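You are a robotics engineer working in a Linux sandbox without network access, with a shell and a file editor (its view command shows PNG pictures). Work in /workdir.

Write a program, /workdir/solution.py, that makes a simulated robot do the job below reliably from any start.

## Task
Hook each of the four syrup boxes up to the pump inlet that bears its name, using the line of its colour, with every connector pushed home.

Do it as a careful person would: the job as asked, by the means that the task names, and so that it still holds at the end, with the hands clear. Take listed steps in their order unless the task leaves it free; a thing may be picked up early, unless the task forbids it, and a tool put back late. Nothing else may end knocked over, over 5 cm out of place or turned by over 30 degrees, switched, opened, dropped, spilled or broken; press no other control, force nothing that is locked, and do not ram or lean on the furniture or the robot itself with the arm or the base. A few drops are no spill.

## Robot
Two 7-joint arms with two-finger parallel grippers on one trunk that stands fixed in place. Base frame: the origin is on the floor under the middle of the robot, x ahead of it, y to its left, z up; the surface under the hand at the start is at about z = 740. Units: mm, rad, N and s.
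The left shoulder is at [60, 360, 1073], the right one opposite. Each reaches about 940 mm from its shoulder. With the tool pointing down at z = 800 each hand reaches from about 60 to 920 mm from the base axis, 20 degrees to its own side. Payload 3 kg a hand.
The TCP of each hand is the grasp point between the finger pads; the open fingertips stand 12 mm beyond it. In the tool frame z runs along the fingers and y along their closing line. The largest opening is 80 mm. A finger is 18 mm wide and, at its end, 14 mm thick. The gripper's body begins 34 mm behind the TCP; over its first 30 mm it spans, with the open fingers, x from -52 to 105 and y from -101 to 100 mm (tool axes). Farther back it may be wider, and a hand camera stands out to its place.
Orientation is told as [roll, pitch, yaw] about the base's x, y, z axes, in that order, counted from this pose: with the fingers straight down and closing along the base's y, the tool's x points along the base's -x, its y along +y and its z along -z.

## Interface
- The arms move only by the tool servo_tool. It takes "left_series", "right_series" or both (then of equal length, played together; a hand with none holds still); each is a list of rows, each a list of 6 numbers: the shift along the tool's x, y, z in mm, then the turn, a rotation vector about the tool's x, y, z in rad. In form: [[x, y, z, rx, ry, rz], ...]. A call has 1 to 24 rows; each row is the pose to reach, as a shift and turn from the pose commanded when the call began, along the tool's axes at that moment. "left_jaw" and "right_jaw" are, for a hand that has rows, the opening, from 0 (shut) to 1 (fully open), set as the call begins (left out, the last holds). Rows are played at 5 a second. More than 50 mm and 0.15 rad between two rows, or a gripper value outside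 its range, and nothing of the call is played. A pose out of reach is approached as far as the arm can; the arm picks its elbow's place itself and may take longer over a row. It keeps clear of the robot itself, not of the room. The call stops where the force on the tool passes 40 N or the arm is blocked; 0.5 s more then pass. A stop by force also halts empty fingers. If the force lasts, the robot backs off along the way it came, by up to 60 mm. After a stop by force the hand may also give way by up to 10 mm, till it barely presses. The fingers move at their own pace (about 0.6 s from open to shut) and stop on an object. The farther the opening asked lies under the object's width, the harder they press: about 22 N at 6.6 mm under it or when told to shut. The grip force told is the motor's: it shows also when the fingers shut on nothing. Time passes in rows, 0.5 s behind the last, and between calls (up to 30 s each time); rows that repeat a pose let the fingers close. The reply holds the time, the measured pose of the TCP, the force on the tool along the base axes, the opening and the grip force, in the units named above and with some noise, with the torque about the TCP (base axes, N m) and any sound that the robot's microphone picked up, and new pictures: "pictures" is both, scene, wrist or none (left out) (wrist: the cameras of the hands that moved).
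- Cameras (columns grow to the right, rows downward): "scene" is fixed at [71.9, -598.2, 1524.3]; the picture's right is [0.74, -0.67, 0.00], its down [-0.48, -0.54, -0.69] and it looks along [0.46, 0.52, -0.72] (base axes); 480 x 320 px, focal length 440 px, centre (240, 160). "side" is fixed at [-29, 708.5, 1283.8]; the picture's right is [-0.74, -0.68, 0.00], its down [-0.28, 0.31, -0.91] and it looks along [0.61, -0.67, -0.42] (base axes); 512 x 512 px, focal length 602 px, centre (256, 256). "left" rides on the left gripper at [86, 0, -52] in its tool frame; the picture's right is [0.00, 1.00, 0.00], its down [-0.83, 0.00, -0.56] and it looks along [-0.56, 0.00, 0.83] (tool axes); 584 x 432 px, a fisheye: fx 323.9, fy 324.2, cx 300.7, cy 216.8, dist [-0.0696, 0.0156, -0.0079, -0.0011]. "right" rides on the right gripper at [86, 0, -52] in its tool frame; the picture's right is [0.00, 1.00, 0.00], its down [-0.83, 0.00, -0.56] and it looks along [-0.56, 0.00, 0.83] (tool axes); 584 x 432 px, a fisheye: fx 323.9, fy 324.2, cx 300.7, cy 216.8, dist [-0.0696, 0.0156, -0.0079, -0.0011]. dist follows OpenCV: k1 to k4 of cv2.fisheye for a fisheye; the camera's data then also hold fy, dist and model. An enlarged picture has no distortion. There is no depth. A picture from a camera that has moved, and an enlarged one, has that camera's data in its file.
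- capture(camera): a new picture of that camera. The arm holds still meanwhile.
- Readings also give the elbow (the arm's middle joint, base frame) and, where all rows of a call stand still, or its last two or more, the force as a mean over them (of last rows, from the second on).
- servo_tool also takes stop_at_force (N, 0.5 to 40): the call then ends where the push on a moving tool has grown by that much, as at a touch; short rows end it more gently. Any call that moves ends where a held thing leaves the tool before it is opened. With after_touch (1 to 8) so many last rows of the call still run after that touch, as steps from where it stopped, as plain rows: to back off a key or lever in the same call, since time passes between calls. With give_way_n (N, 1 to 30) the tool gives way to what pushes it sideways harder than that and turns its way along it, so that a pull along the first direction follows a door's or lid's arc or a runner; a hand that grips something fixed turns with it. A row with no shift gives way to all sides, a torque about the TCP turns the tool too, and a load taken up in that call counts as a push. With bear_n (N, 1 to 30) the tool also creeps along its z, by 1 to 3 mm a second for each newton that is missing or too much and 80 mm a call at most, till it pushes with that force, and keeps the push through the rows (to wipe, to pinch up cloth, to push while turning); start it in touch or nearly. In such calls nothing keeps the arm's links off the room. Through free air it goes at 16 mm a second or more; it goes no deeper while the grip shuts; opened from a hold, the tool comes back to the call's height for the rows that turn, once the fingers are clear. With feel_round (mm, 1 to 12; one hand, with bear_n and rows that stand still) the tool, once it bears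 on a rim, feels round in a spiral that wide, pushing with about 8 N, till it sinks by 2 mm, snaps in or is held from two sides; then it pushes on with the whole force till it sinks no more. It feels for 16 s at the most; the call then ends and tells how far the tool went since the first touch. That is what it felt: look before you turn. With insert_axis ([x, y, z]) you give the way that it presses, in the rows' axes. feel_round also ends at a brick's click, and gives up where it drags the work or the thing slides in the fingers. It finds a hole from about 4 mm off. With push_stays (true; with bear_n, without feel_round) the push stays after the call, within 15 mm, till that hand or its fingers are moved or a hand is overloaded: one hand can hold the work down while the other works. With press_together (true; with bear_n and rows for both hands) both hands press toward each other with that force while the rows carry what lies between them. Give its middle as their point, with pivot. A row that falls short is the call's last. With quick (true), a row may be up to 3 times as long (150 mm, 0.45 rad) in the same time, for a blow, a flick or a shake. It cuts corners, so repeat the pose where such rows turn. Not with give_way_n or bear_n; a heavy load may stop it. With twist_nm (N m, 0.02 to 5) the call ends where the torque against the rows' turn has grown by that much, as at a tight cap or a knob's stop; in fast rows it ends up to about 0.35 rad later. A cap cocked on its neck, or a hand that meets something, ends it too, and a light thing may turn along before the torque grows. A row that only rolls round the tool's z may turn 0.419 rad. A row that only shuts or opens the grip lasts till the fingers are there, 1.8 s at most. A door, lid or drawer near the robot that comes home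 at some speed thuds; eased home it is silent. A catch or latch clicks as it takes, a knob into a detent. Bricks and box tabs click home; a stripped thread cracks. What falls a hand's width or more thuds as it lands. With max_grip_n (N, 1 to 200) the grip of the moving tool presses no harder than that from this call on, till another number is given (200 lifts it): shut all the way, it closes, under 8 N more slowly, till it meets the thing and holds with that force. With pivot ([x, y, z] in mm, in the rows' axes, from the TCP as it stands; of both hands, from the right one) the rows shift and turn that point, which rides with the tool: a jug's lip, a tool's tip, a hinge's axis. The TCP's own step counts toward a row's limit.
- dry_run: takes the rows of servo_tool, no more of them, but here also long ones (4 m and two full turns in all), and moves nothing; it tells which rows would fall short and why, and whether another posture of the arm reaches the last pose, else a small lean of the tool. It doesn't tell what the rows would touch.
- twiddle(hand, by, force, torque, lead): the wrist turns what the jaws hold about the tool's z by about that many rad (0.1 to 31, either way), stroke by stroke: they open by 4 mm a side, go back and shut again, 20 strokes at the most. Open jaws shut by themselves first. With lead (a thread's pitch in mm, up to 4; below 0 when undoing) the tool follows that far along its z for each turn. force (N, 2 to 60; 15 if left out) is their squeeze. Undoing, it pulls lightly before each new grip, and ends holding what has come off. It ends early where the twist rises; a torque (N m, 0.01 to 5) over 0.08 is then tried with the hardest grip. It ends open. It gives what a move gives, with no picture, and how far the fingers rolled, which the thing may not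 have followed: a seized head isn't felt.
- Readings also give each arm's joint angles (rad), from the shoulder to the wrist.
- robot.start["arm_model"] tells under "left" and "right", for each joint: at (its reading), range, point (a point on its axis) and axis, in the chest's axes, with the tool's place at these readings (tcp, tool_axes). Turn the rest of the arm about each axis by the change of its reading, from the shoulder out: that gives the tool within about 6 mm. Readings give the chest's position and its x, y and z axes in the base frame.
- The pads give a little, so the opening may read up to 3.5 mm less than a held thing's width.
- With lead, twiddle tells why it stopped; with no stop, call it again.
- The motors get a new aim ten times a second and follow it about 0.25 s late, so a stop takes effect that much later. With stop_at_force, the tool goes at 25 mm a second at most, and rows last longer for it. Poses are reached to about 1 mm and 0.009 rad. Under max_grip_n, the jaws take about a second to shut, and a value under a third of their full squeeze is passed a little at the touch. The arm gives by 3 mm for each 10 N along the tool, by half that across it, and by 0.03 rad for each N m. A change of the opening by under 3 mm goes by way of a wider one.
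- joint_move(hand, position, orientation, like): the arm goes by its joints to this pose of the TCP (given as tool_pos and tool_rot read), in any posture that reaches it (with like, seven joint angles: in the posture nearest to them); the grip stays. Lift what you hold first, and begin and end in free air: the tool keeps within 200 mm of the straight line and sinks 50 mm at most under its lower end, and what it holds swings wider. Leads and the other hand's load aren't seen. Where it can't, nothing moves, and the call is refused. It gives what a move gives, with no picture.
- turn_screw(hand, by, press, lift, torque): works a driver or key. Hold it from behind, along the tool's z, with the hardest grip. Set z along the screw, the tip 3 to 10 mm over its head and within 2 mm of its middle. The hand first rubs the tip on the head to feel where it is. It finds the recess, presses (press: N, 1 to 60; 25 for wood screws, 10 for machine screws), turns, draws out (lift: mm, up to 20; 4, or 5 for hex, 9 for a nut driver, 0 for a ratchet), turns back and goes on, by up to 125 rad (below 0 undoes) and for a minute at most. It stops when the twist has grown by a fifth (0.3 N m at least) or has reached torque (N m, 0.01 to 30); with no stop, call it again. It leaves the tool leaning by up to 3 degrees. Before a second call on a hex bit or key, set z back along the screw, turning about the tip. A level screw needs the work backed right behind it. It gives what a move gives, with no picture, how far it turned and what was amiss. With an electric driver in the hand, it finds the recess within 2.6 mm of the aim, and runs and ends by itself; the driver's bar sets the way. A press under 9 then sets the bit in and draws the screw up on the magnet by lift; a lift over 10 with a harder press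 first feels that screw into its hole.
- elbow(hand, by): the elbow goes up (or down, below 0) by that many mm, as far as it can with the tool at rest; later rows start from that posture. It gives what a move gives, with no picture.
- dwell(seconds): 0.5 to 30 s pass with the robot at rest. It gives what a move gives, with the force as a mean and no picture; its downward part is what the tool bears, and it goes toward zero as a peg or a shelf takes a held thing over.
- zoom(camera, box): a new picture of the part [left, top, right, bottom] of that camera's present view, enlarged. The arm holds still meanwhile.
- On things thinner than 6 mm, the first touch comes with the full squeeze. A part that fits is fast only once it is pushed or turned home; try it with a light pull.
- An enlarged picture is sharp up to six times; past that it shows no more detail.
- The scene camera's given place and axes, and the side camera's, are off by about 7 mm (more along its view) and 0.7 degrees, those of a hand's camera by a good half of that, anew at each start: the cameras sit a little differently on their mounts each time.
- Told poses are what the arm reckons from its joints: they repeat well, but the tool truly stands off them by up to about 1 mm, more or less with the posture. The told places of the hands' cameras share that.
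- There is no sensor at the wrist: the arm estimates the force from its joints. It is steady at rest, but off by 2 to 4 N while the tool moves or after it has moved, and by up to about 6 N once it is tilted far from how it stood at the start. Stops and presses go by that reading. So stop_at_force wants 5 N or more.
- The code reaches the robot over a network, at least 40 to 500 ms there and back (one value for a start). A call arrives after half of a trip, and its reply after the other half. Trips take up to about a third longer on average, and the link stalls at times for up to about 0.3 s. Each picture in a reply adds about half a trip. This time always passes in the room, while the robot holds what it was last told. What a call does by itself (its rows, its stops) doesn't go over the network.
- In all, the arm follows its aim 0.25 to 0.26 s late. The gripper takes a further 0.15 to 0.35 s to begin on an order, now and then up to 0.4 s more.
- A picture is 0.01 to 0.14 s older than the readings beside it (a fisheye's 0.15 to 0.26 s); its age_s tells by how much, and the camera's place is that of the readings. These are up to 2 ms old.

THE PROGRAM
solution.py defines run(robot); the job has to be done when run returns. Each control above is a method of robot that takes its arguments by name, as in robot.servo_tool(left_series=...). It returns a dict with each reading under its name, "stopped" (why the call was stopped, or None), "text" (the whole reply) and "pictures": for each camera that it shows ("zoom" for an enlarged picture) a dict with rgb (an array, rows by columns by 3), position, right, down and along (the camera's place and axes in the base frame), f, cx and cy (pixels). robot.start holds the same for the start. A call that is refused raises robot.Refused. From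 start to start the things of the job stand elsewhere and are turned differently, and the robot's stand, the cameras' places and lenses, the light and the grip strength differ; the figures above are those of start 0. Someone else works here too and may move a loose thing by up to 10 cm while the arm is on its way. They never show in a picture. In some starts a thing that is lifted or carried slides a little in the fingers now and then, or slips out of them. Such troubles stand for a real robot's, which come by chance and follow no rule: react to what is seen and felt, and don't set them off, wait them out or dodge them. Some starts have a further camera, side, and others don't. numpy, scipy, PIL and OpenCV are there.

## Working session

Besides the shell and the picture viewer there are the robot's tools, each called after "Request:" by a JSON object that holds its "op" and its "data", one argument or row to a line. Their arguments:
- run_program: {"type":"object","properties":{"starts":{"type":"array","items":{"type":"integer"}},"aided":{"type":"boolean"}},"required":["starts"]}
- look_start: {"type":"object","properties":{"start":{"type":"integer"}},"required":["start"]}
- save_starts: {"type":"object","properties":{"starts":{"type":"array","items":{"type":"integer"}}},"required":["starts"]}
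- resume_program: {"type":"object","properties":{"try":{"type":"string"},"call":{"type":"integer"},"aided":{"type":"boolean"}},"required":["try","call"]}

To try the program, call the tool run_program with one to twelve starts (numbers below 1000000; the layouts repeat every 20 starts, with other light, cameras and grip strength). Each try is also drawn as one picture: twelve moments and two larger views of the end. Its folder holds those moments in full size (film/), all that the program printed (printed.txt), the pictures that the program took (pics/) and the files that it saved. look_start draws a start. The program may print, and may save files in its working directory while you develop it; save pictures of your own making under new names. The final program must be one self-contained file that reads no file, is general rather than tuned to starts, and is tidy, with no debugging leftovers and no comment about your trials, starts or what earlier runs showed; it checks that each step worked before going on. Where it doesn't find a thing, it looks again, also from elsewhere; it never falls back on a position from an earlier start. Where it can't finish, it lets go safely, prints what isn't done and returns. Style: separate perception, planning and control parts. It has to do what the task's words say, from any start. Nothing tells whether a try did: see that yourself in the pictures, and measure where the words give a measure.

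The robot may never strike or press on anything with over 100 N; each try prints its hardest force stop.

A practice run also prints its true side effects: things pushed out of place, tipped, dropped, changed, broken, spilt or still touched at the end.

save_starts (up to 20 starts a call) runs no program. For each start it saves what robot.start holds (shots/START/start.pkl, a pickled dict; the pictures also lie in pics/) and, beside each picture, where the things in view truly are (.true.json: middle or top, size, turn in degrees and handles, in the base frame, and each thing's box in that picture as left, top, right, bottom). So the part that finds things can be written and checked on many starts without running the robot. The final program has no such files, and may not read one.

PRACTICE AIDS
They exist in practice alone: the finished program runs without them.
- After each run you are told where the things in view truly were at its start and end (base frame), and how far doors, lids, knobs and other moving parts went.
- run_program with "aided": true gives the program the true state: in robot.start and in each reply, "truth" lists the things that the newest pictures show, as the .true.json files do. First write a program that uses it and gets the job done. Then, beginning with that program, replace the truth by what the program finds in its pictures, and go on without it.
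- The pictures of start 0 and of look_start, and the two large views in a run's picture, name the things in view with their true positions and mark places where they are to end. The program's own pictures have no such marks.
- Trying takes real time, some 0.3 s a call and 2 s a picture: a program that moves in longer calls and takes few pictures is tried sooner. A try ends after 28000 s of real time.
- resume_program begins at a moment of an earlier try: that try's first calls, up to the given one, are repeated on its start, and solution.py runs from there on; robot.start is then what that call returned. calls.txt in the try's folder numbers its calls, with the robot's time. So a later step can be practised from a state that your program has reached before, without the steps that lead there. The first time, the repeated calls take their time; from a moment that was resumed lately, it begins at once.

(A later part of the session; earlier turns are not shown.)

View /workdir/view/m.png

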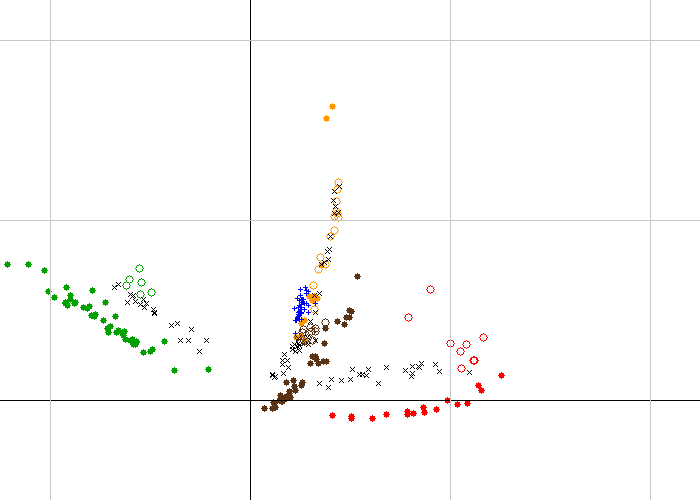

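```bash
cd /workdir && ls && ls dev && cat dev/p1_base.py dev/p2_view.py dev/p3_rings.py
```

```text
dev
pics
runs
shots
solution.py
start0
view
e1.py
e2.py
e3.py
e4.py
e5.py
e6.py
e7.py
kin.py
lib0.py
mont.py
p1_base.py
p2_view.py
p3_rings.py
t1.py
t2.py
t3.py
t4.py
t_common.py
util.py
"""Hooks four syrup boxes up to the pump inlets of their colour with the lines that lie on the table."""
from dataclasses import dataclass, field

import cv2
import numpy as np
from scipy.optimize import least_squares
from scipy.spatial.transform import Rotation

# ======================================================================================
# Shapes and frames (mm)
# ======================================================================================

COLOURS = ("green", "brown", "red", "orange")
HANDS = ("left", "right")
SIDE = {"left": 1.0, "right": -1.0}
UP = np.array([0.0, 0.0, 1.0])

TABLE_Z = 740.0
PORT_Z = TABLE_Z + 50.0
RING_OUTER, RING_INNER = 20.0, 9.0
BOX_WIDTH, BOX_DEPTH, BOX_HEIGHT = 110.0, 170.0, 190.0
PUMP_WIDTH, PUMP_DEPTH, PUMP_HEIGHT, INLET_PITCH = 250.0, 90.0, 132.0, 60.0

# A connector's frame has its origin in the middle of the body and its x along the spigot.
BODY_HALF = np.array([16.0, 11.0, 11.0])
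BODY_ROUNDING = 4.0
SPIGOT_END, SPIGOT_RADIUS = 30.0, 4.5
COLLAR_END, COLLAR_RADIUS = -28.0, 5.75
TUBE_RADIUS, LINE_LENGTH = 3.5, 590.0

TOOL_DOWN = np.diag([-1.0, 1.0, -1.0])
CAMERA_IN_TOOL = np.array([86.0, 0.0, -52.0])


def unit(v):
    return v / np.linalg.norm(v, axis=-1, keepdims=True)


def turn(vector):
    return Rotation.from_rotvec(vector).as_matrix()


def turn_of(matrix):
    return Rotation.from_matrix(matrix).as_rotvec()


def heading(yaw):
    yaw = np.asarray(yaw, float)
    return np.stack([np.cos(yaw), np.sin(yaw), np.zeros_like(yaw)], -1)


def wrap(angle):
    return (angle + np.pi) % (2 * np.pi) - np.pi


@dataclass
class Pose:
    p: np.ndarray
    R: np.ndarray

    def __matmul__(self, other):
        return Pose(self.p + self.R @ other.p, self.R @ other.R)

    def inverse(self):
        return Pose(-self.R.T @ self.p, self.R.T)

    def to_world(self, points):
        return np.asarray(points, float) @ self.R.T + self.p

    def to_local(self, points):
        return (np.asarray(points, float) - self.p) @ self.R

    def shifted(self, by):
        return Pose(self.p + by, self.R)

    def towards(self, other, share):
        return Pose(self.p + share * (other.p - self.p), self.R @ turn(share * turn_of(self.R.T @ other.R)))

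    @property
    def yaw(self):
        return float(np.arctan2(self.R[1, 0], self.R[0, 0]))


def level_pose(p, yaw):
    return Pose(np.array(p, float), turn(yaw * UP))


def tool_axes(yaw, lean):
    """Fingers down, then leaned so that they point `lean` ahead along the heading `yaw`."""
    return turn(yaw * UP) @ turn([0.0, -lean, 0.0]) @ TOOL_DOWN


# ======================================================================================
# Perception
# ======================================================================================

class View:
    """A picture of a hand camera, with the camera's mounting error taken out."""

    def __init__(self, picture, tool, mount=np.zeros(6)):
        self.picture, self.tool = picture, tool
        self.rgb = np.asarray(picture["rgb"], np.float32)
        self.focal = np.array([picture["f"], picture.get("fy", picture["f"])], float)
        self.centre = np.array([picture["cx"], picture["cy"]], float) - 0.5
        self.dist = np.asarray(picture["dist"], float) if picture.get("model") == "fisheye" else None
        told = np.array([picture["right"], picture["down"], picture["along"]], float).T
        u, _, vt = np.linalg.svd(told)
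        self.told = Pose(np.asarray(picture["position"], float), u @ vt)
        self.camera = self.mounted(mount)

    def mounted(self, mount):
        return Pose(self.told.p + self.tool.R @ mount[:3], turn(self.tool.R @ mount[3:]) @ self.told.R)

    def project(self, points):
        local = self.camera.to_local(points)
        if self.dist is None:
            return self.centre + self.focal * local[..., :2] / np.maximum(local[..., 2:], 1e-3)
        off_axis = np.hypot(local[..., 0], local[..., 1]) + 1e-9
        angle = np.minimum(np.arctan2(off_axis, local[..., 2]), 1.45)
        bent = angle * np.polyval(np.r_[self.dist[::-1], 1.0], angle * angle)
        return self.centre + self.focal * local[..., :2] * (bent / off_axis)[..., None]

    def shows(self, pixels, border=2):
        height, width = self.rgb.shape[:2]
        u, v = pixels[..., 0], pixels[..., 1]
        inside = (u >= border) & (u < width - border) & (v >= border) & (v < height - border)
        if self.dist is not None:
            inside &= np.linalg.norm((pixels - self.centre) / self.focal, axis=-1) < 0.95
        return inside

    def sample(self, pixels, image=None):
        image = self.rgb if image is None else image
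        flat = np.asarray(pixels, np.float32).reshape(-1, 2)
        count = len(flat)
        flat = np.pad(flat, ((0, -count % 1024), (0, 0))).reshape(-1, 1024, 2)
        values = cv2.remap(image, flat, None, cv2.INTER_LINEAR, borderMode=cv2.BORDER_REPLICATE)
        return values.reshape((-1,) + image.shape[2:])[:count].reshape(pixels.shape[:-1] + image.shape[2:])

    def mm_per_pixel(self, point):
        return float(np.linalg.norm(point - self.camera.p) / self.focal[0])

    def past_hand(self, points, opening=80.0):
        """False for the points that the camera's own hand hides."""
        eye = self.tool.to_local(self.camera.p)
        ray = self.tool.to_local(points) - eye
        ahead = np.maximum(-ray[..., 0], 1e-6)
        z = eye[2] + ray[..., 2] * (eye[0] - 10.0) / ahead
        y = np.abs(eye[1] + ray[..., 1] * eye[0] / ahead) - opening / 2
        return (z > 17.0) | ((z > -30.0) & (y < -7.0))


def log_colour(rgb):
    return np.log(np.asarray(rgb, np.float32) + 6.0)


def step_along(profiles, offsets):
    """Place and height of the steepest rise of each profile."""
    slope = np.diff(profiles, axis=1)
    middles = (offsets[1:] + offsets[:-1]) / 2
    width = max(2, len(middles) // 6)
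    summed = cv2.GaussianBlur(slope.astype(np.float32), (0, 1), width / 2, borderType=cv2.BORDER_CONSTANT)
    place = np.argmax(summed, axis=1).astype(float)
    index = np.arange(len(middles))
    for _ in range(3):
        weight = np.maximum(slope, 0) * np.clip(1.5 * width + 1 - np.abs(index - place[:, None]), 0, 1)
        place = (weight @ index + 1e-6 * place) / (weight.sum(1) + 1e-6)
    return np.interp(place, index, middles), weight.sum(1)


# ---- Ports ---------------------------------------------------------------------------

@dataclass
class Ring:
    """The coloured ring round a port; the pose's x points into the port."""
    pose: Pose
    rgb: np.ndarray
    backing: np.ndarray
    support: float


def circle(radius, angles):
    return np.stack(np.broadcast_arrays(0.0, radius * np.cos(angles), radius * np.sin(angles)), -1)


def ring_candidates(view, xs, ys, most=14):
    """Places at port height where the picture shows an even ring on an even, unlike backing."""
    grid = np.stack(np.broadcast_arrays(xs[:, None], ys[None, :], PORT_Z), -1)
    pixels = view.project(grid)
    usable = view.shows(pixels, 8) & view.past_hand(grid) & (grid[..., 0] > view.camera.p[0] + 60)
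    if not usable.any():
        return []
    image = cv2.GaussianBlur(log_colour(view.rgb), (0, 0), 0.7)
    points, pixels = grid[usable], pixels[usable]
    upward = view.project(points + UP) - pixels
    angles = np.arange(10) * np.pi / 5
    pattern = np.r_[circle(14.5, angles), circle(24.5, angles), circle(7.0, angles[::2]), circle(0.0, angles[:1])]
    best, best_yaw = np.zeros(usable.shape, np.float32), np.zeros(usable.shape)
    for yaw in np.radians([-30, -15, 0, 15, 30]):
        across = view.project(points + heading(yaw + np.pi / 2)) - pixels
        spots = pixels[:, None] + pattern[None, :, 1:2] * across[:, None] + pattern[None, :, 2:3] * upward[:, None]
        values = view.sample(spots, image)
        ring, backing, middle = values[:, :10], values[:, 10:20], values[:, 20:]
        contrast = np.linalg.norm(ring.mean(1) - backing.mean(1), axis=-1)
        hollow = np.linalg.norm(middle - ring.mean(1, keepdims=True), axis=-1).mean(1)
        spread = np.sqrt(ring.var(1).sum(-1)) + np.sqrt(backing.var(1).sum(-1))
        score = np.zeros(usable.shape, np.float32)
        score[usable] = np.minimum(contrast, 2.0 * hollow) / (spread + 0.06)
        best_yaw[score > best] = yaw
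        best = np.maximum(best, score)
    peaks = np.argwhere((best == cv2.dilate(best, np.ones((11, 11)))) & (best > 0.7))
    peaks = sorted(map(tuple, peaks), key=lambda at: -best[at])[:most]
    return [level_pose(grid[at], best_yaw[at]) for at in peaks]


def ring_edges(view, pose, reach):
    """Points of the ring's outer edge near where `pose` has it, and the ring's two colours."""
    angles = np.arange(48) * np.pi / 24
    offsets = np.linspace(-reach, reach, 25)
    points = pose.to_world(circle(RING_OUTER + offsets[None, :], angles[:, None]))
    pixels = view.project(points)
    seen = view.shows(pixels).all(1)
    if seen.sum() < 16:
        return None
    inner = view.sample(view.project(pose.to_world(circle(14.5, angles[seen]))))
    outer = view.sample(view.project(pose.to_world(circle(25.0, angles[seen]))))
    rgb, backing = np.median(inner, 0), np.median(outer, 0)
    change = backing - rgb
    size = change @ change + 1e-6
    values = view.sample(pixels[seen]) - rgb
    profiles = values @ change / size
    place, height = step_along(profiles, offsets)
    foreign = np.linalg.norm(values - np.clip(profiles, -0.3, 1.3)[..., None] * change, axis=-1).max(1)
    good = (height > 0.45) & (height < 1.8) & (foreign < 0.45 * np.sqrt(size) + 6)
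    return pose.to_world(circle(RING_OUTER + place[good], angles[seen][good])), rgb, backing


def fit_ring(view, guess, height_sigma=0.3, yaw_sigma=0.5, reach=5.0):
    """The ring near `guess`, fitted to its outer edge, or None where there is none."""
    eye = view.camera.p
    pixel = view.mm_per_pixel(guess.p)
    noise = 0.1 + 0.3 * pixel
    start = np.r_[guess.p, guess.yaw, 0.0]
    sigma = np.array([30.0, 30.0, height_sigma, yaw_sigma, 0.03 + 0.3 * pixel])
    x = start.copy()
    for width in (reach, max(3.0, 3 * pixel), max(1.5, 2.5 * pixel)):
        found = ring_edges(view, level_pose(x[:3], x[3]), width)
        if found is None or len(found[0]) < 14:
            return None
        rays = found[0] - eye

        def misfit(x):
            normal = heading(x[3])
            hits = eye + rays * ((x[:3] - eye) @ normal / (rays @ normal))[:, None]
            return np.r_[(np.linalg.norm(hits - x[:3], axis=1) - RING_OUTER - x[4]) / noise, (x - start) / sigma]

        x = least_squares(misfit, x, loss="soft_l1", x_scale=[1, 1, 1, 0.05, 1], max_nfev=20).x
    support = np.sum(np.abs(misfit(x)[:len(rays)]) < 2.0) / 48
    pose = level_pose(x[:3], x[3])
    middle = view.sample(view.project(pose.to_world(circle(np.array([[3.0], [7.2]]), np.arange(12) * np.pi / 6))))
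    hollow = np.median(np.linalg.norm(middle - found[1], axis=-1), axis=1).max()
    contrast = np.linalg.norm(found[2] - found[1])
    if support < 0.3 or contrast < 8 or hollow < 0.3 * contrast or abs(wrap(x[3])) > 1.2:
        return None
    return Ring(pose, found[1], found[2], support)


def find_rings(view, near=None, radius=130.0):
    """All rings in the picture, or those within `radius` of a point."""
    if near is None:
        xs, ys = np.arange(340.0, 860.0, 3.0), np.arange(-660.0, 660.0, 3.0)
    else:
        xs, ys = (np.arange(c - radius, c + radius, 3.0) for c in near[:2])
    rings = []
    for guess in ring_candidates(view, xs, ys):
        ring = fit_ring(view, guess)
        if ring and ring.support > 0.65 and all(np.linalg.norm(ring.pose.p - r.pose.p) > 25 for r in rings):
            rings.append(ring)
    return rings
```

```bash
cd /workdir && cat dev/lib0.py dev/util.py dev/kin.py dev/t_common.py dev/t2.py dev/mont.py
```

```text
import numpy as np, cv2, pickle
from scipy.spatial.transform import Rotation as Rot
np.set_printoptions(precision=2, suppress=True, linewidth=160)
R0 = np.diag([-1., 1., -1.])
def rpy2R(rpy): return Rot.from_euler('xyz', rpy).as_matrix() @ R0
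def R2rpy(R): return Rot.from_matrix(R @ R0).as_euler('xyz')
def ori(yaw=0, lean=0, roll=0):
    # degrees; lean>0: fingers point forward (tool -x side up, camera low)
    return Rot.from_euler('ZXY', [yaw, roll, -lean], degrees=True).as_matrix() @ R0
class Bot:
    def __init__(s, robot):
        s.r = robot; s.last = dict(robot.start); s.n = 0
    def pose(s, h):
        return np.array(s.last[h + '_tool_pos'], float), rpy2R(s.last[h + '_tool_rot'])
    def upd(s, rep):
        s.last.update(rep); return rep
    def rows(s, h, p, R, step=40, astep=0.13, n=None):
        p0, Ra = s.pose(h)
        d = Ra.T @ (np.array(p, float) - p0); w = Rot.from_matrix(Ra.T @ R).as_rotvec()
        n = n or max(1, int(np.ceil(max(np.linalg.norm(d) / step, np.linalg.norm(w) / astep))))
        return [list(np.r_[d, w] * (i + 1) / n) for i in range(n)]
    def move(s, h, p, R=None, jaw=None, step=40, astep=0.13, hold=0, **kw):
        if R is None: R = s.pose(h)[1]
        for _ in range(8):
            rows = s.rows(h, p, R, step, astep)
            rows += [rows[-1]] * hold
            a = {h + '_series': rows[:24]}
            if jaw is not None: a[h + '_jaw'] = jaw
            rep = s.upd(s.r.servo_tool(**a, **kw))
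            if rep['stopped']: print('STOP', h, rep['stopped'])
            if len(rows) <= 24 or rep['stopped']: break
        return rep
    def jaw(s, h, v, **kw):
        return s.upd(s.r.servo_tool(**{h + '_series': [[0.] * 6] * 2, h + '_jaw': v}, **kw))
    def show(s, h, tag=''):
        L = s.last
        print(tag, h, 'p', np.array(L[h + '_tool_pos']), 'rot', np.degrees(L[h + '_tool_rot']), 'F', L[h + '_contact_force'], 'T', L[h + '_torque'], 'w', L[h + '_grip_width'], 'q', L[h + '_joint angles'])
    def cap(s, cam, name=None):
        rep = s.r.capture(camera=cam); return rep['pictures'][cam]
    def zoom(s, cam, box):
        rep = s.r.zoom(camera=cam, box=[int(b) for b in box]); return rep['pictures']['zoom']
def project(c, P):
    P = np.asarray(P, float) - c['position']
    x, y, z = P @ c['right'], P @ c['down'], P @ c['along']
    if c.get('model') == 'fisheye':
        r = np.hypot(x, y) + 1e-9; t = np.arctan2(r, z); k = c['dist']; t2 = t * t
        td = t * (1 + t2 * (k[0] + t2 * (k[1] + t2 * (k[2] + t2 * k[3]))))
        return np.stack([c['cx'] + c['f'] * td * x / r, c['cy'] + c['fy'] * td * y / r], -1)
    return np.stack([c['cx'] + c['f'] * x / z, c['cy'] + c.get('fy', c['f']) * y / z], -1)
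def zoom_at(b, cam, c, P, half):
    u, v = project(c, P)
    return b.zoom(cam, [u - half, v - half * .75, u + half, v + half * .75])
import json, numpy as np, cv2
from PIL import Image
def load(path):
    path = path.replace('.png','').replace('.json','')
    c = json.load(open(path + '.json'))
    for k in ('position','right','down','along','dist'):
        if k in c: c[k] = np.array(c[k], float)
    c['rgb'] = np.array(Image.open(path + '.png').convert('RGB'))
    return c
def ray(c, u, v):
    x = (np.asarray(u, float) - c['cx']) / c['f']; y = (np.asarray(v, float) - c['cy']) / c.get('fy', c['f'])
    if c.get('model') == 'fisheye':
        td = np.hypot(x, y) + 1e-9; t = td.copy(); k = c['dist']
        for _ in range(10):
            t2 = t * t; t = td / (1 + t2 * (k[0] + t2 * (k[1] + t2 * (k[2] + t2 * k[3]))))
        x, y, z = np.sin(t) * x / td, np.sin(t) * y / td, np.cos(t)
    else: z = np.ones_like(x)
    d = x[..., None] * c['right'] + y[..., None] * c['down'] + z[..., None] * c['along']
    return d / np.linalg.norm(d, axis=-1, keepdims=True)
def hit(c, u, v, p, n):
    d = ray(c, u, v); n = np.array(n, float)
    return c['position'] + d * (((np.array(p, float) - c['position']) @ n) / (d @ n))[..., None]
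import glob
def truth(s):
    T = {}
    for f in glob.glob(f'/workdir/shots/{s % 20}/pics/*.true.json'):
        for t in json.load(open(f))['things']: T[(t['name'], tuple(t['centre']))] = t
    return list(T.values())
import numpy as np
from lib0 import *
LO = np.array([-2.862, -1.728, -2.862, 0.105, -2.862, -0.576, -3.648]); HI = np.array([2.862, 1.728, 2.862, 3.037, 2.862, 3.124, 2.077])
def Rz(a):
    a = np.asarray(a, float); c, s, o = np.cos(a), np.sin(a), np.zeros_like(a)
    return np.stack([c, -s, o, s, c, o, o, o, o + 1], -1).reshape(a.shape + (3, 3))
def Ry(a):
    a = np.asarray(a, float); c, s, o = np.cos(a), np.sin(a), np.zeros_like(a)
    return np.stack([c, o, s, o, o + 1, o, -s, o, c], -1).reshape(a.shape + (3, 3))
A = np.array([82.5, 0, 316.]); B = np.array([-82.5, 0, 384.]); C = np.array([-88., 0, 207]); S = np.array([60, -360, 1073.])
M = np.diag([1., -1, 1])
def fk(q, hand='right'):
    R3 = Rz(q[0]) @ Ry(q[1]) @ Rz(q[2]); R4 = R3 @ Ry(q[3]); R6 = R4 @ Rz(q[4]) @ Ry(q[5])
    p = S + R3 @ A + R4 @ B + R6 @ C; R = R6 @ Rz(q[6])
    return (M @ p, M @ R @ M) if hand == 'left' else (p, R)
def ik(p, R, hand='right', n=180):
    if hand == 'left': p, R = M @ p, M @ R @ M
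    q7 = np.linspace(LO[6], HI[6], n)
    R6 = R @ Rz(-q7); v = p - R6 @ C - S
    a, b = np.linalg.norm(A), np.linalg.norm(B)
    with np.errstate(invalid='ignore'):
        q4 = np.arctan2(A[0], A[2]) - np.arctan2(B[0], B[2]) + np.arccos(((v * v).sum(1) - a * a - b * b) / (2 * a * b))
        v4 = Ry(-q4) @ A + B; v6 = np.einsum('nji,nj->ni', R6, v)
        out = []
        for sg in (1, -1):
            q6 = -np.arctan2(v6[:, 0], v6[:, 2]) + sg * np.arccos(v4[:, 2] / np.hypot(v6[:, 0], v6[:, 2]))
            q6 = (q6 + 1.8) % (2 * np.pi) - 1.8
            w = np.einsum('nij,nj->ni', Ry(q6), v6)
            q5 = np.arctan2(0 * q4, v4[:, 0]) - np.arctan2(w[:, 1], w[:, 0]); q5 = (q5 + np.pi) % (2 * np.pi) - np.pi
            R3 = R6 @ Ry(-q6) @ Rz(-q5) @ Ry(-q4)
            for s2 in (1, -1):
                q2 = s2 * np.arccos(R3[:, 2, 2]); q1 = np.arctan2(s2 * R3[:, 1, 2], s2 * R3[:, 0, 2]); q3 = np.arctan2(s2 * R3[:, 2, 1], -s2 * R3[:, 2, 0])
                out.append(np.c_[q1, q2, q3, q4, q5, q6, q7, S + R3 @ A, S + v])
    o = np.concatenate(out); return o[~np.isnan(o).any(1)]
def margin(o): return np.minimum(o[:, :7] - LO, HI - o[:, :7]).min(1)
import pickle, glob, time, sys, json, re
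src = ''.join(open(f).read() for f in sorted(glob.glob('/workdir/dev/p[0-9]*.py')))
exec(compile(src, 'all', 'exec'), globals())
import util
np.set_printoptions(precision=2, suppress=True, linewidth=170)
def tool_of(rep, h): return Pose(np.array(rep[h + '_tool_pos'], float), Rotation.from_euler('xyz', rep[h + '_tool_rot']).as_matrix() @ TOOL_DOWN)
def true_ports(s):
    out = {}
    for t in util.truth(s):
        if 'box' in t['name']:
            y = np.radians(t['yaw'] + 90); out[t['name'].split()[0]] = (np.array(t['centre']) - 85 * heading(y), np.degrees(y))
    return out
def survey_views(s, run='006'):
    st = pickle.load(open(f'/workdir/shots/{s}/start.pkl', 'rb'))
    rel = {h: View(st['pictures'][h], tool_of(st, h)).told.inverse() @ tool_of(st, h) for h in HANDS}
    out = []
    for h, rep, pic in pickle.load(open(f'/workdir/runs/{run}_start{s}/log.pkl', 'rb')):
        if pic.get('model') == 'fisheye': tool = View(pic, Pose(np.zeros(3), np.eye(3))).told @ rel[h]
        out.append((h, View(pic, tool)))
    return out
from t_common import *
def calibrate(sightings, n):
    # sightings: (view, ring index, point on the ray (world, told))
    P0 = np.array([np.mean([p for v, i, p in sightings if i == k], 0) for k in range(n)])
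    def res(x):
        P = x[6:].reshape(-1, 3); out = [x[:3] / 4.0, x[3:6] / 0.008, (P[:, 2] - PORT_Z) / 0.7]
        for v, i, p in sightings:
            seen = unit(v.camera.to_local(p)); q = v.mounted(x[:6]).to_local(P[i]); d = np.linalg.norm(q)
            out.append((q - seen * d) / 0.4)
        return np.concatenate(out)
    r = least_squares(res, np.r_[np.zeros(6), P0.ravel()], loss='soft_l1', x_scale=np.r_[1,1,1,.003,.003,.003,np.ones(3*n)])
    J = r.jac; cov = np.linalg.inv(J.T @ J)
    return r.x[:6], r.x[6:].reshape(-1, 3), np.sqrt(np.mean(res(r.x)[6+n:]**2)*1.5)*0.4, np.sqrt(np.diag(cov))[:6]
for s in (0,4,8,17):
    print(s, {k:(v[0][:2].round(1).tolist(),round(v[1])) for k,v in true_ports(s).items()})
    V = survey_views(s)
    for hand in HANDS:
        S=[]; C=[]
        for h, v in V:
            if h != hand or v.dist is None: continue
            for r in find_rings(v):
                if r.rgb.max() < 1.3*r.rgb.min()+5: continue
                k = next((k for k, c in enumerate(C) if np.linalg.norm(c - r.pose.p) < 25), None)
                if k is None: C.append(r.pose.p); k = len(C) - 1
                S.append((v, k, r.pose.p))
        m, P, rms, sd = calibrate(S, len(C))
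        print(hand, len(S), m[:3], np.degrees(m[3:]), 'rms %.2f' % rms, 'sd', sd[:3], np.degrees(sd[3:])); print('   ', ' | '.join('%.1f %.1f %.1f' % tuple(p) for p in sorted(P, key=lambda p: -p[1])))
import sys
from PIL import Image, ImageDraw
# usage: mont.py out cols width files...
out, cols, w = sys.argv[1], int(sys.argv[2]), int(sys.argv[3]); fs = sys.argv[4:]
ims = [Image.open(f).convert('RGB') for f in fs]
ims = [i.resize((w, int(i.height * w / i.width)), Image.LANCZOS) for i in ims]
h = max(i.height for i in ims)
M = Image.new('RGB', (w * cols, h * ((len(ims) + cols - 1) // cols)))
for k, (i, f) in enumerate(zip(ims, fs)):
    ImageDraw.Draw(i).text((4, 4), f.split('/')[-1][:-4], fill='yellow'); M.paste(i, (w * (k % cols), h * (k // cols)))
M.save(out)
```

```bash
cd /workdir && cat dev/e6.py && cat dev/t4.py && ls runs runs/006_start0 runs/006_start0/pics runs/007_start0/pics && cat shots/0/pics/*scene.true.json | head -80
```

```text
CAM = np.array([86., 0, -52])
def dirv(a): return np.array([np.cos(np.radians(a)), np.sin(np.radians(a)), 0])
def truth(rep, name):
    for t in rep.get('truth', []):
        if name in t['name'] and t['centre'][1] < 100: print('   T', t['name'], t['centre'], t.get('yaw'), t.get('tilt'))
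def run(robot):
    b = Bot(robot); log = []; h = 'right'
    def shot(h):
        rep = robot.capture(camera=h); log.append((h, {}, rep['pictures'][h]))
    for cam, yaw, lean in [((330, 230, 1170), 0, -5), ((330, 400, 1030), -45, 12), ((280, 150, 980), 0, 22), ((330, -20, 1030), 45, 12), ((330, 230, 1170), 0, -5)]:
        R = ori(-yaw, lean); p = np.array(cam) * [1, -1, 1] - R @ CAM
        b.move(h, p, R); shot(h); robot.dwell(seconds=0.5); shot(h); b.upd(robot.dwell(seconds=1.5)); shot(h); b.show(h)
    pickle.dump(log, open('log.pkl', 'wb'))
    lean = 31; s = -32
    C = np.array([481, -388, 751.]); G = C + s * dirv(-81) + [0, 0, 5.5]
    R = ori(-81, lean)
    b.move(h, G + [0, 0, 60], R, jaw=0.4)
    b.move(h, G, R, step=15, stop_at_force=8); b.show(h)
    b.jaw(h, 0); b.show(h)
    b.move(h, G + [0, 0, 50], R, hold=2); b.show(h)
    c = b.cap(h); zoom_at(b, h, c, C + [0, 0, 50], 70)
    port = np.array([638, -211.3, 790.]); R = ori(-1, lean)
    def tcp(gap): return port - dirv(-1) * (gap + 29 - s) + [0, 0, 5.5]
    b.move(h, tcp(40) + [0, 0, 30], R, hold=2); b.show(h)
    c = b.cap(h); zoom_at(b, h, c, port, 100)
    b.move(h, tcp(8), R, hold=2); b.show(h)
    c = b.cap(h); zoom_at(b, h, c, port, 70)
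    b.move('left', [540, 60, 900], ori(-90, 30), hold=2)
    rep = robot.capture(camera='left'); truth(rep, 'orange conn'); c = rep['pictures']['left']
    zoom_at(b, 'left', c, port - [30, 0, 0], 50)
    for g in [0, -3, -6, -9, -11, -13, -15, -17, -19]:
        r = b.move(h, tcp(g), R, step=1, hold=2, stop_at_force=25); b.show(h, 'g%d' % g)
        if 'snap' in r['text']: print('SNAP', r.get('heard')); break
    zoom_at(b, 'left', c, port - [30, 0, 0], 50)
    for g in [-12, -10, -8, -6]:
        r = b.move(h, tcp(g), R, step=1, hold=2, stop_at_force=25); b.show(h, 'g%d' % g)
    zoom_at(b, 'left', c, port - [30, 0, 0], 50)
    b.jaw(h, 0.4)
    b.move(h, tcp(10) + [0, 0, 40], R)
    rep = robot.capture(camera='left'); truth(rep, 'orange conn'); truth(rep, 'orange syrup box')
from t_common import *
rows={c:[] for c in COLOURS}; rings={}; card=[]; pump=[]
for s in range(20):
    st = pickle.load(open(f'/workdir/shots/{s}/start.pkl', 'rb')); T=util.truth(s); tp=true_ports(s)
    for h in HANDS:
        v = View(st['pictures'][h], tool_of(st, h))
        x0=tp['lime'][0][0]
        g=np.stack(np.broadcast_arrays(np.arange(x0-260,x0-60,10)[:,None],np.arange(-400,400,10)[None],740.),-1).reshape(-1,3)
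        px=v.project(g); ok=v.shows(px)
        if ok.sum()<50: continue
        tab=np.median(v.sample(px[ok]),0)
        if h=='right': print(s,tab,end='; ')
        for t in T:
            if 'conn' in t['name']:
                p=np.array(t['centre'])+[0,0,5]; px=v.project(p)
                if v.shows(px,10) and v.past_hand(p):
                    q=v.sample(px+np.mgrid[-3:4,-3:4].reshape(2,-1).T); q=np.median(q,0)
                    rows[t['name'].split()[0]].append(log_colour(q)-log_colour(tab))
        for r in find_rings(v):
            n=[k for k in tp if np.linalg.norm(tp[k][0][:2]-r.pose.p[:2])<25]
            if n: rings.setdefault(n[0],[]).append(log_colour(r.rgb)-log_colour(tab)); card.append(log_colour(r.backing)-log_colour(tab))
            else: pump.append(np.r_[log_colour(r.rgb)-log_colour(tab),log_colour(r.backing)-log_colour(tab)])
def f(a): a=np.array(a); return np.c_[a[:,0]-a[:,1],a[:,1]-a[:,2],a.max(1)]
print()
for k,a in list(rows.items())+list(rings.items())+[('card',card),('pumpback',np.array(pump)[:,3:])]:
    F=f(a); print(k,len(F),'r-g',np.percentile(F[:,0],[0,10,50,90,100]),'g-b',np.percentile(F[:,1],[0,10,50,90,100]),'max',np.percentile(F[:,2],[0,10,50,90,100]))
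im=np.full((500,700,3),255,np.uint8)
col={'green':(0,160,0),'lime':(0,160,0),'brown':(90,50,20),'tea':(90,50,20),'red':(255,0,0),'cola':(255,0,0),'orange':(255,150,0)}
def pt(q): return (int(250+q[0]*200),int(400-q[1]*180))
for k,a in rows.items():
    for q in f(a): cv2.circle(im,pt(q),3,col[k],-1)
for k,a in rings.items():
    for q in f(a): cv2.circle(im,pt(q),4,col[k],1)
for q in f(card): cv2.drawMarker(im,pt(q),(0,0,255),cv2.MARKER_CROSS,5)
for q in f(np.array(pump)[:,:3]): cv2.drawMarker(im,pt(q),(0,0,0),cv2.MARKER_TILTED_CROSS,5)
cv2.line(im,pt((-2,0)),pt((3,0)),(0,0,0)); cv2.line(im,pt((0,-2)),pt((0,3)),(0,0,0))
for i in (-1,1,2): cv2.line(im,pt((i,-2)),pt((i,3)),(200,200,200)); cv2.line(im,pt((-2,i)),pt((3,i)),(200,200,200))
cv2.imwrite('../view/m.png',im[...,::-1])
runs:
002_start0
003_start0
004_start0
005_start0
006_start0
006_start17
006_start4
006_start8
007_start0
008_start0

runs/006_start0:
calls.txt
film
film.png
log.pkl
pics
printed.txt
solution.py

runs/006_start0/pics:
000_left.json
000_left.png
000_right.json
000_right.png
000_scene.json
000_scene.png
000_side.json
000_side.png
003_right.json
003_right.png
006_right.json
006_right.png
008_right.json
008_right.png
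010_right.json
010_right.png
013_right.json
013_right.png
014_zoom.json
014_zoom.png
017_left.json
017_left.png
020_left.json
020_left.png
022_left.json
022_left.png
024_left.json
024_left.png
027_left.json
027_left.png
028_zoom.json
028_zoom.png

runs/007_start0/pics:
000_left.json
000_left.png
000_right.json
000_right.png
000_scene.json
000_scene.png
000_side.json
000_side.png
002_right.json
002_right.png
004_right.json
004_right.png
006_right.json
006_right.png
009_right.json
009_right.png
011_right.json
011_right.png
013_right.json
013_right.png
016_right.json
016_right.png
018_right.json
018_right.png
020_right.json
020_right.png
023_right.json
023_right.png
025_right.json
025_right.png
027_right.json
027_right.png
030_right.json
030_right.png
032_right.json
032_right.png
034_right.json
034_right.png
041_right.json
041_right.png
042_zoom.json
042_zoom.png
044_right.json
044_right.png
045_zoom.json
045_zoom.png
048_right.json
048_right.png
049_zoom.json
049_zoom.png
051_left.json
051_left.png
052_zoom.json
052_zoom.png
061_zoom.json
061_zoom.png
068_zoom.json
068_zoom.png
071_left.json
071_left.png
{"time_s": 0.0, "things": [{"name": "orange syrup line", "centre": [431.0, -97.0, 744.0], "corners": [[387.0, 167.0, 751.0], [477.0, -361.0, 751.0], [477.0, -361.0, 751.0], [387.0, 167.0, 751.0]], "top_z": 751.0, "box": [127, 146, 311, 268]}, {"name": "orange connector", "centre": [382.0, 194.0, 751.0], "size": [22.0, 22.0, 58.0], "yaw": 10.0, "tilt": 90, "foot_top_z": [740.0, 762.0], "box": [112, 136, 130, 149]}, {"name": "orange connector", "centre": [481.0, -388.0, 751.0], "size": [22.0, 22.0, 58.0], "yaw": -171.0, "tilt": 90, "foot_top_z": [740.0, 762.0], "box": [309, 265, 337, 285]}, {"name": "red syrup line", "centre": [490.0, 58.0, 747.0], "corners": [[462.0, 324.0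, 751.0], [537.0, -206.0, 756.0], [537.0, -206.0, 756.0], [462.0, 324.0, 751.0]], "top_z": 757.0, "box": [120, 104, 277, 203]}, {"name": "red connector", "centre": [462.0, 351.0, 751.0], "size": [22.0, 22.0, 58.0], "yaw": 1.0, "tilt": 90, "foot_top_z": [740.0, 762.0], "box": [109, 94, 123, 106]}, {"name": "red connector", "centre": [542.0, -232.0, 755.0], "size": [22.0, 22.0, 58.0], "yaw": -169.0, "tilt": 87, "foot_top_z": [739.0, 771.0], "box": [275, 200, 299, 217]}, {"name": "brown syrup line", "centre": [515.0, -73.0, 744.0], "corners": [[495.0, 195.0, 751.0], [530.0, -340.0, 751.0], [530.0, -340.0, 751.0], [495.0, 195.0, 751.0]], "top_z": 751.0, "box": [157, 122, 321, 245]}, {"name": "brown connector", "centre": [493.0, 222.0, 751.0], "size": [22.0, 22.0, 58.0], "yaw": 4.0, "tilt": 90, "foot_top_z": [740.0, 762.0], "box": [144, 111, 159, 124]}, {"name": "brown connector", "centre": [532.0, -367.0, 751.0], "size": [22.0, 22.0, 58.0], "yaw": -176.0, "tilt": 90, "foot_top_z": [740.0, 762.0], "box": [319, 242, 345, 263]}, {"name": "green syrup line", "centre": [589.0, 108.0, 744.0], "corners": [[572.0, -160.0, 751.0], [572.0, -160.0, 751.0], [602.0, 375.0, 751.0], [602.0, 375.0, 751.0]], "top_z": 751.0, "box": [152, 76, 273, 184]}, {"name": "green connector", "centre": [603.0, 402.0, 751.0], "size": [22.0, 22.0, 58.0], "yaw": -3.0, "tilt": 90, "foot_top_z": [740.0, 762.0], "box": [142, 66, 155, 78]}, {"name": "green connector", "centre": [570.0, -187.0, 751.0], "size": [22.0, 22.0, 58.0], "yaw": 177.0, "tilt": 90, "foot_top_z": [740.0, 762.0], "box": [271, 182, 291, 200]}, {"name": "lime syrup box", "centre": [725.0, 188.0, 835.0], "size": [110.0, 170.0, 190.0], "yaw": -80.0, "tilt": 0, "foot_top_z": [740.0, 930.0], "box": [187, 21, 260, 113]}, {"name": "cola syrup box",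 "centre": [763.0, 360.0, 835.0], "size": [110.0, 170.0, 190.0], "yaw": -88.0, "tilt": 0, "foot_top_z": [740.0, 930.0], "box": [159, 0, 218, 79]}, {"name": "orange syrup box", "centre": [723.0, -213.0, 835.0], "size": [110.0, 170.0, 190.0], "yaw": -91.0, "tilt": 0, "foot_top_z": [740.0, 930.0], "box": [293, 80, 393, 198]}, {"name": "tea syrup box", "centre": [756.0, -361.0, 835.0], "size": [110.0, 170.0, 190.0], "yaw": -88.0, "tilt": 0, "foot_top_z": [740.0, 930.0], "box": [352, 105, 464, 232]}]}
```

View /workdir/start0/pics/000_scene.png

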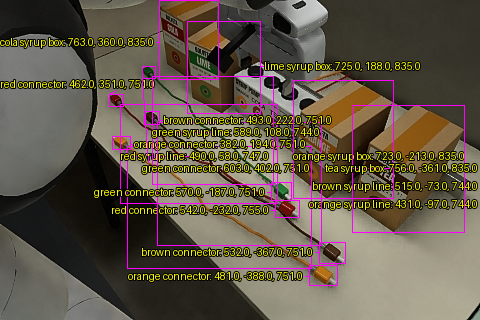

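View /workdir/runs/007_start0/film.png

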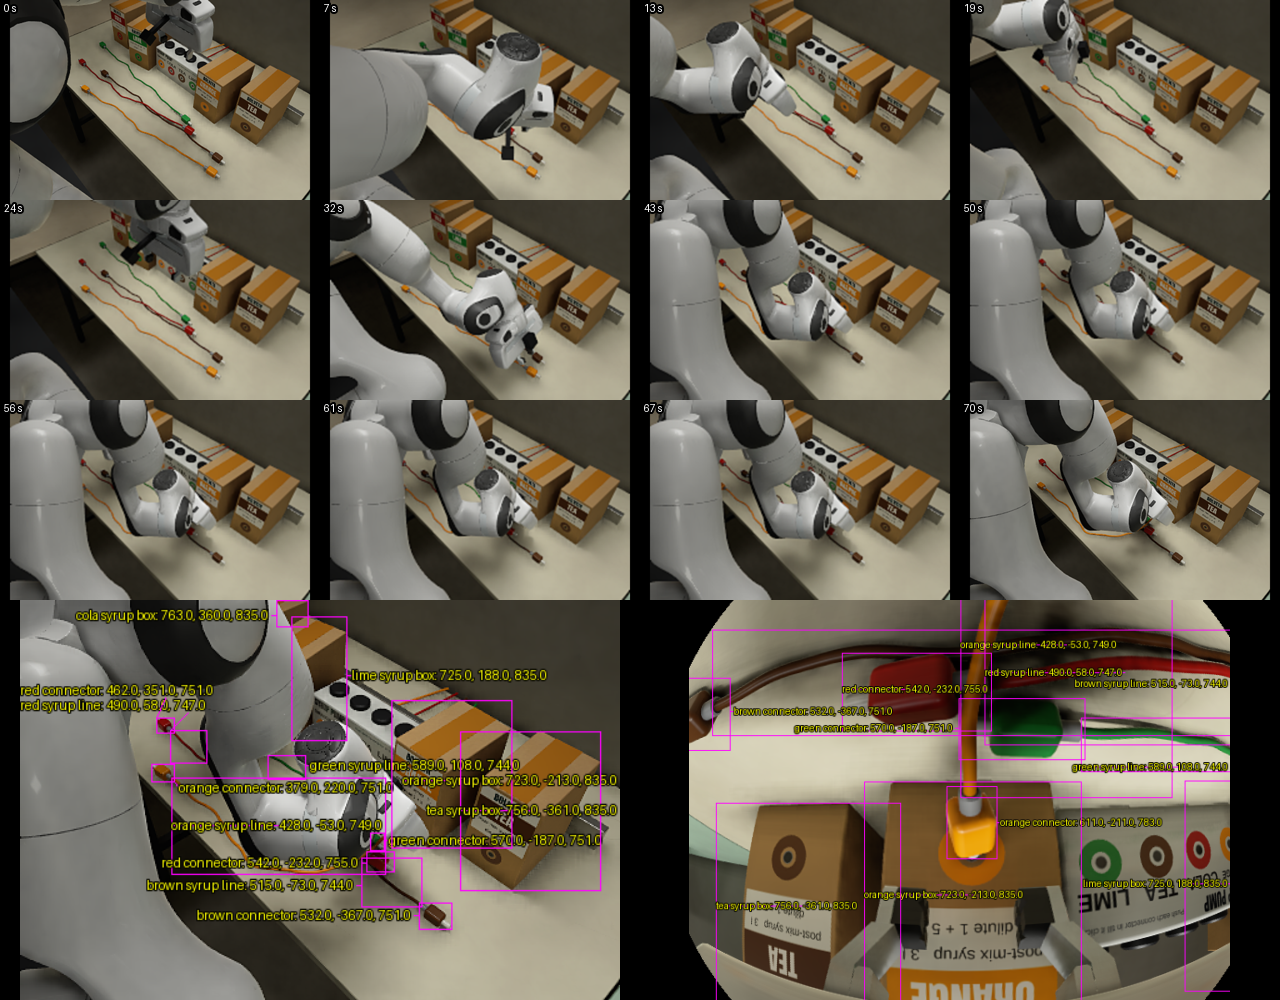

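```bash
cd /workdir && P=runs/007_start0/pics && python3 dev/mont.py view/m.png 3 520 $P/041_right.png $P/044_right.png $P/048_right.png $P/042_zoom.png $P/045_zoom.png $P/049_zoom.png && P=runs/006_start17/pics && python3 dev/mont.py view/m2.png 3 520 $P/003_right.png $P/006_right.png $P/008_right.png $P/010_right.png $P/013_right.png $P/014_zoom.png
```

```text
Traceback (most recent call last):
  File "/workdir/dev/mont.py", line 5, in <module>
    ims = [Image.open(f).convert('RGB') for f in fs]
           ~~~~~~~~~~^^^
FileNotFoundError: [Errno 2] No such file or directory: 'runs/006_start17/pics/010_right.png'
```

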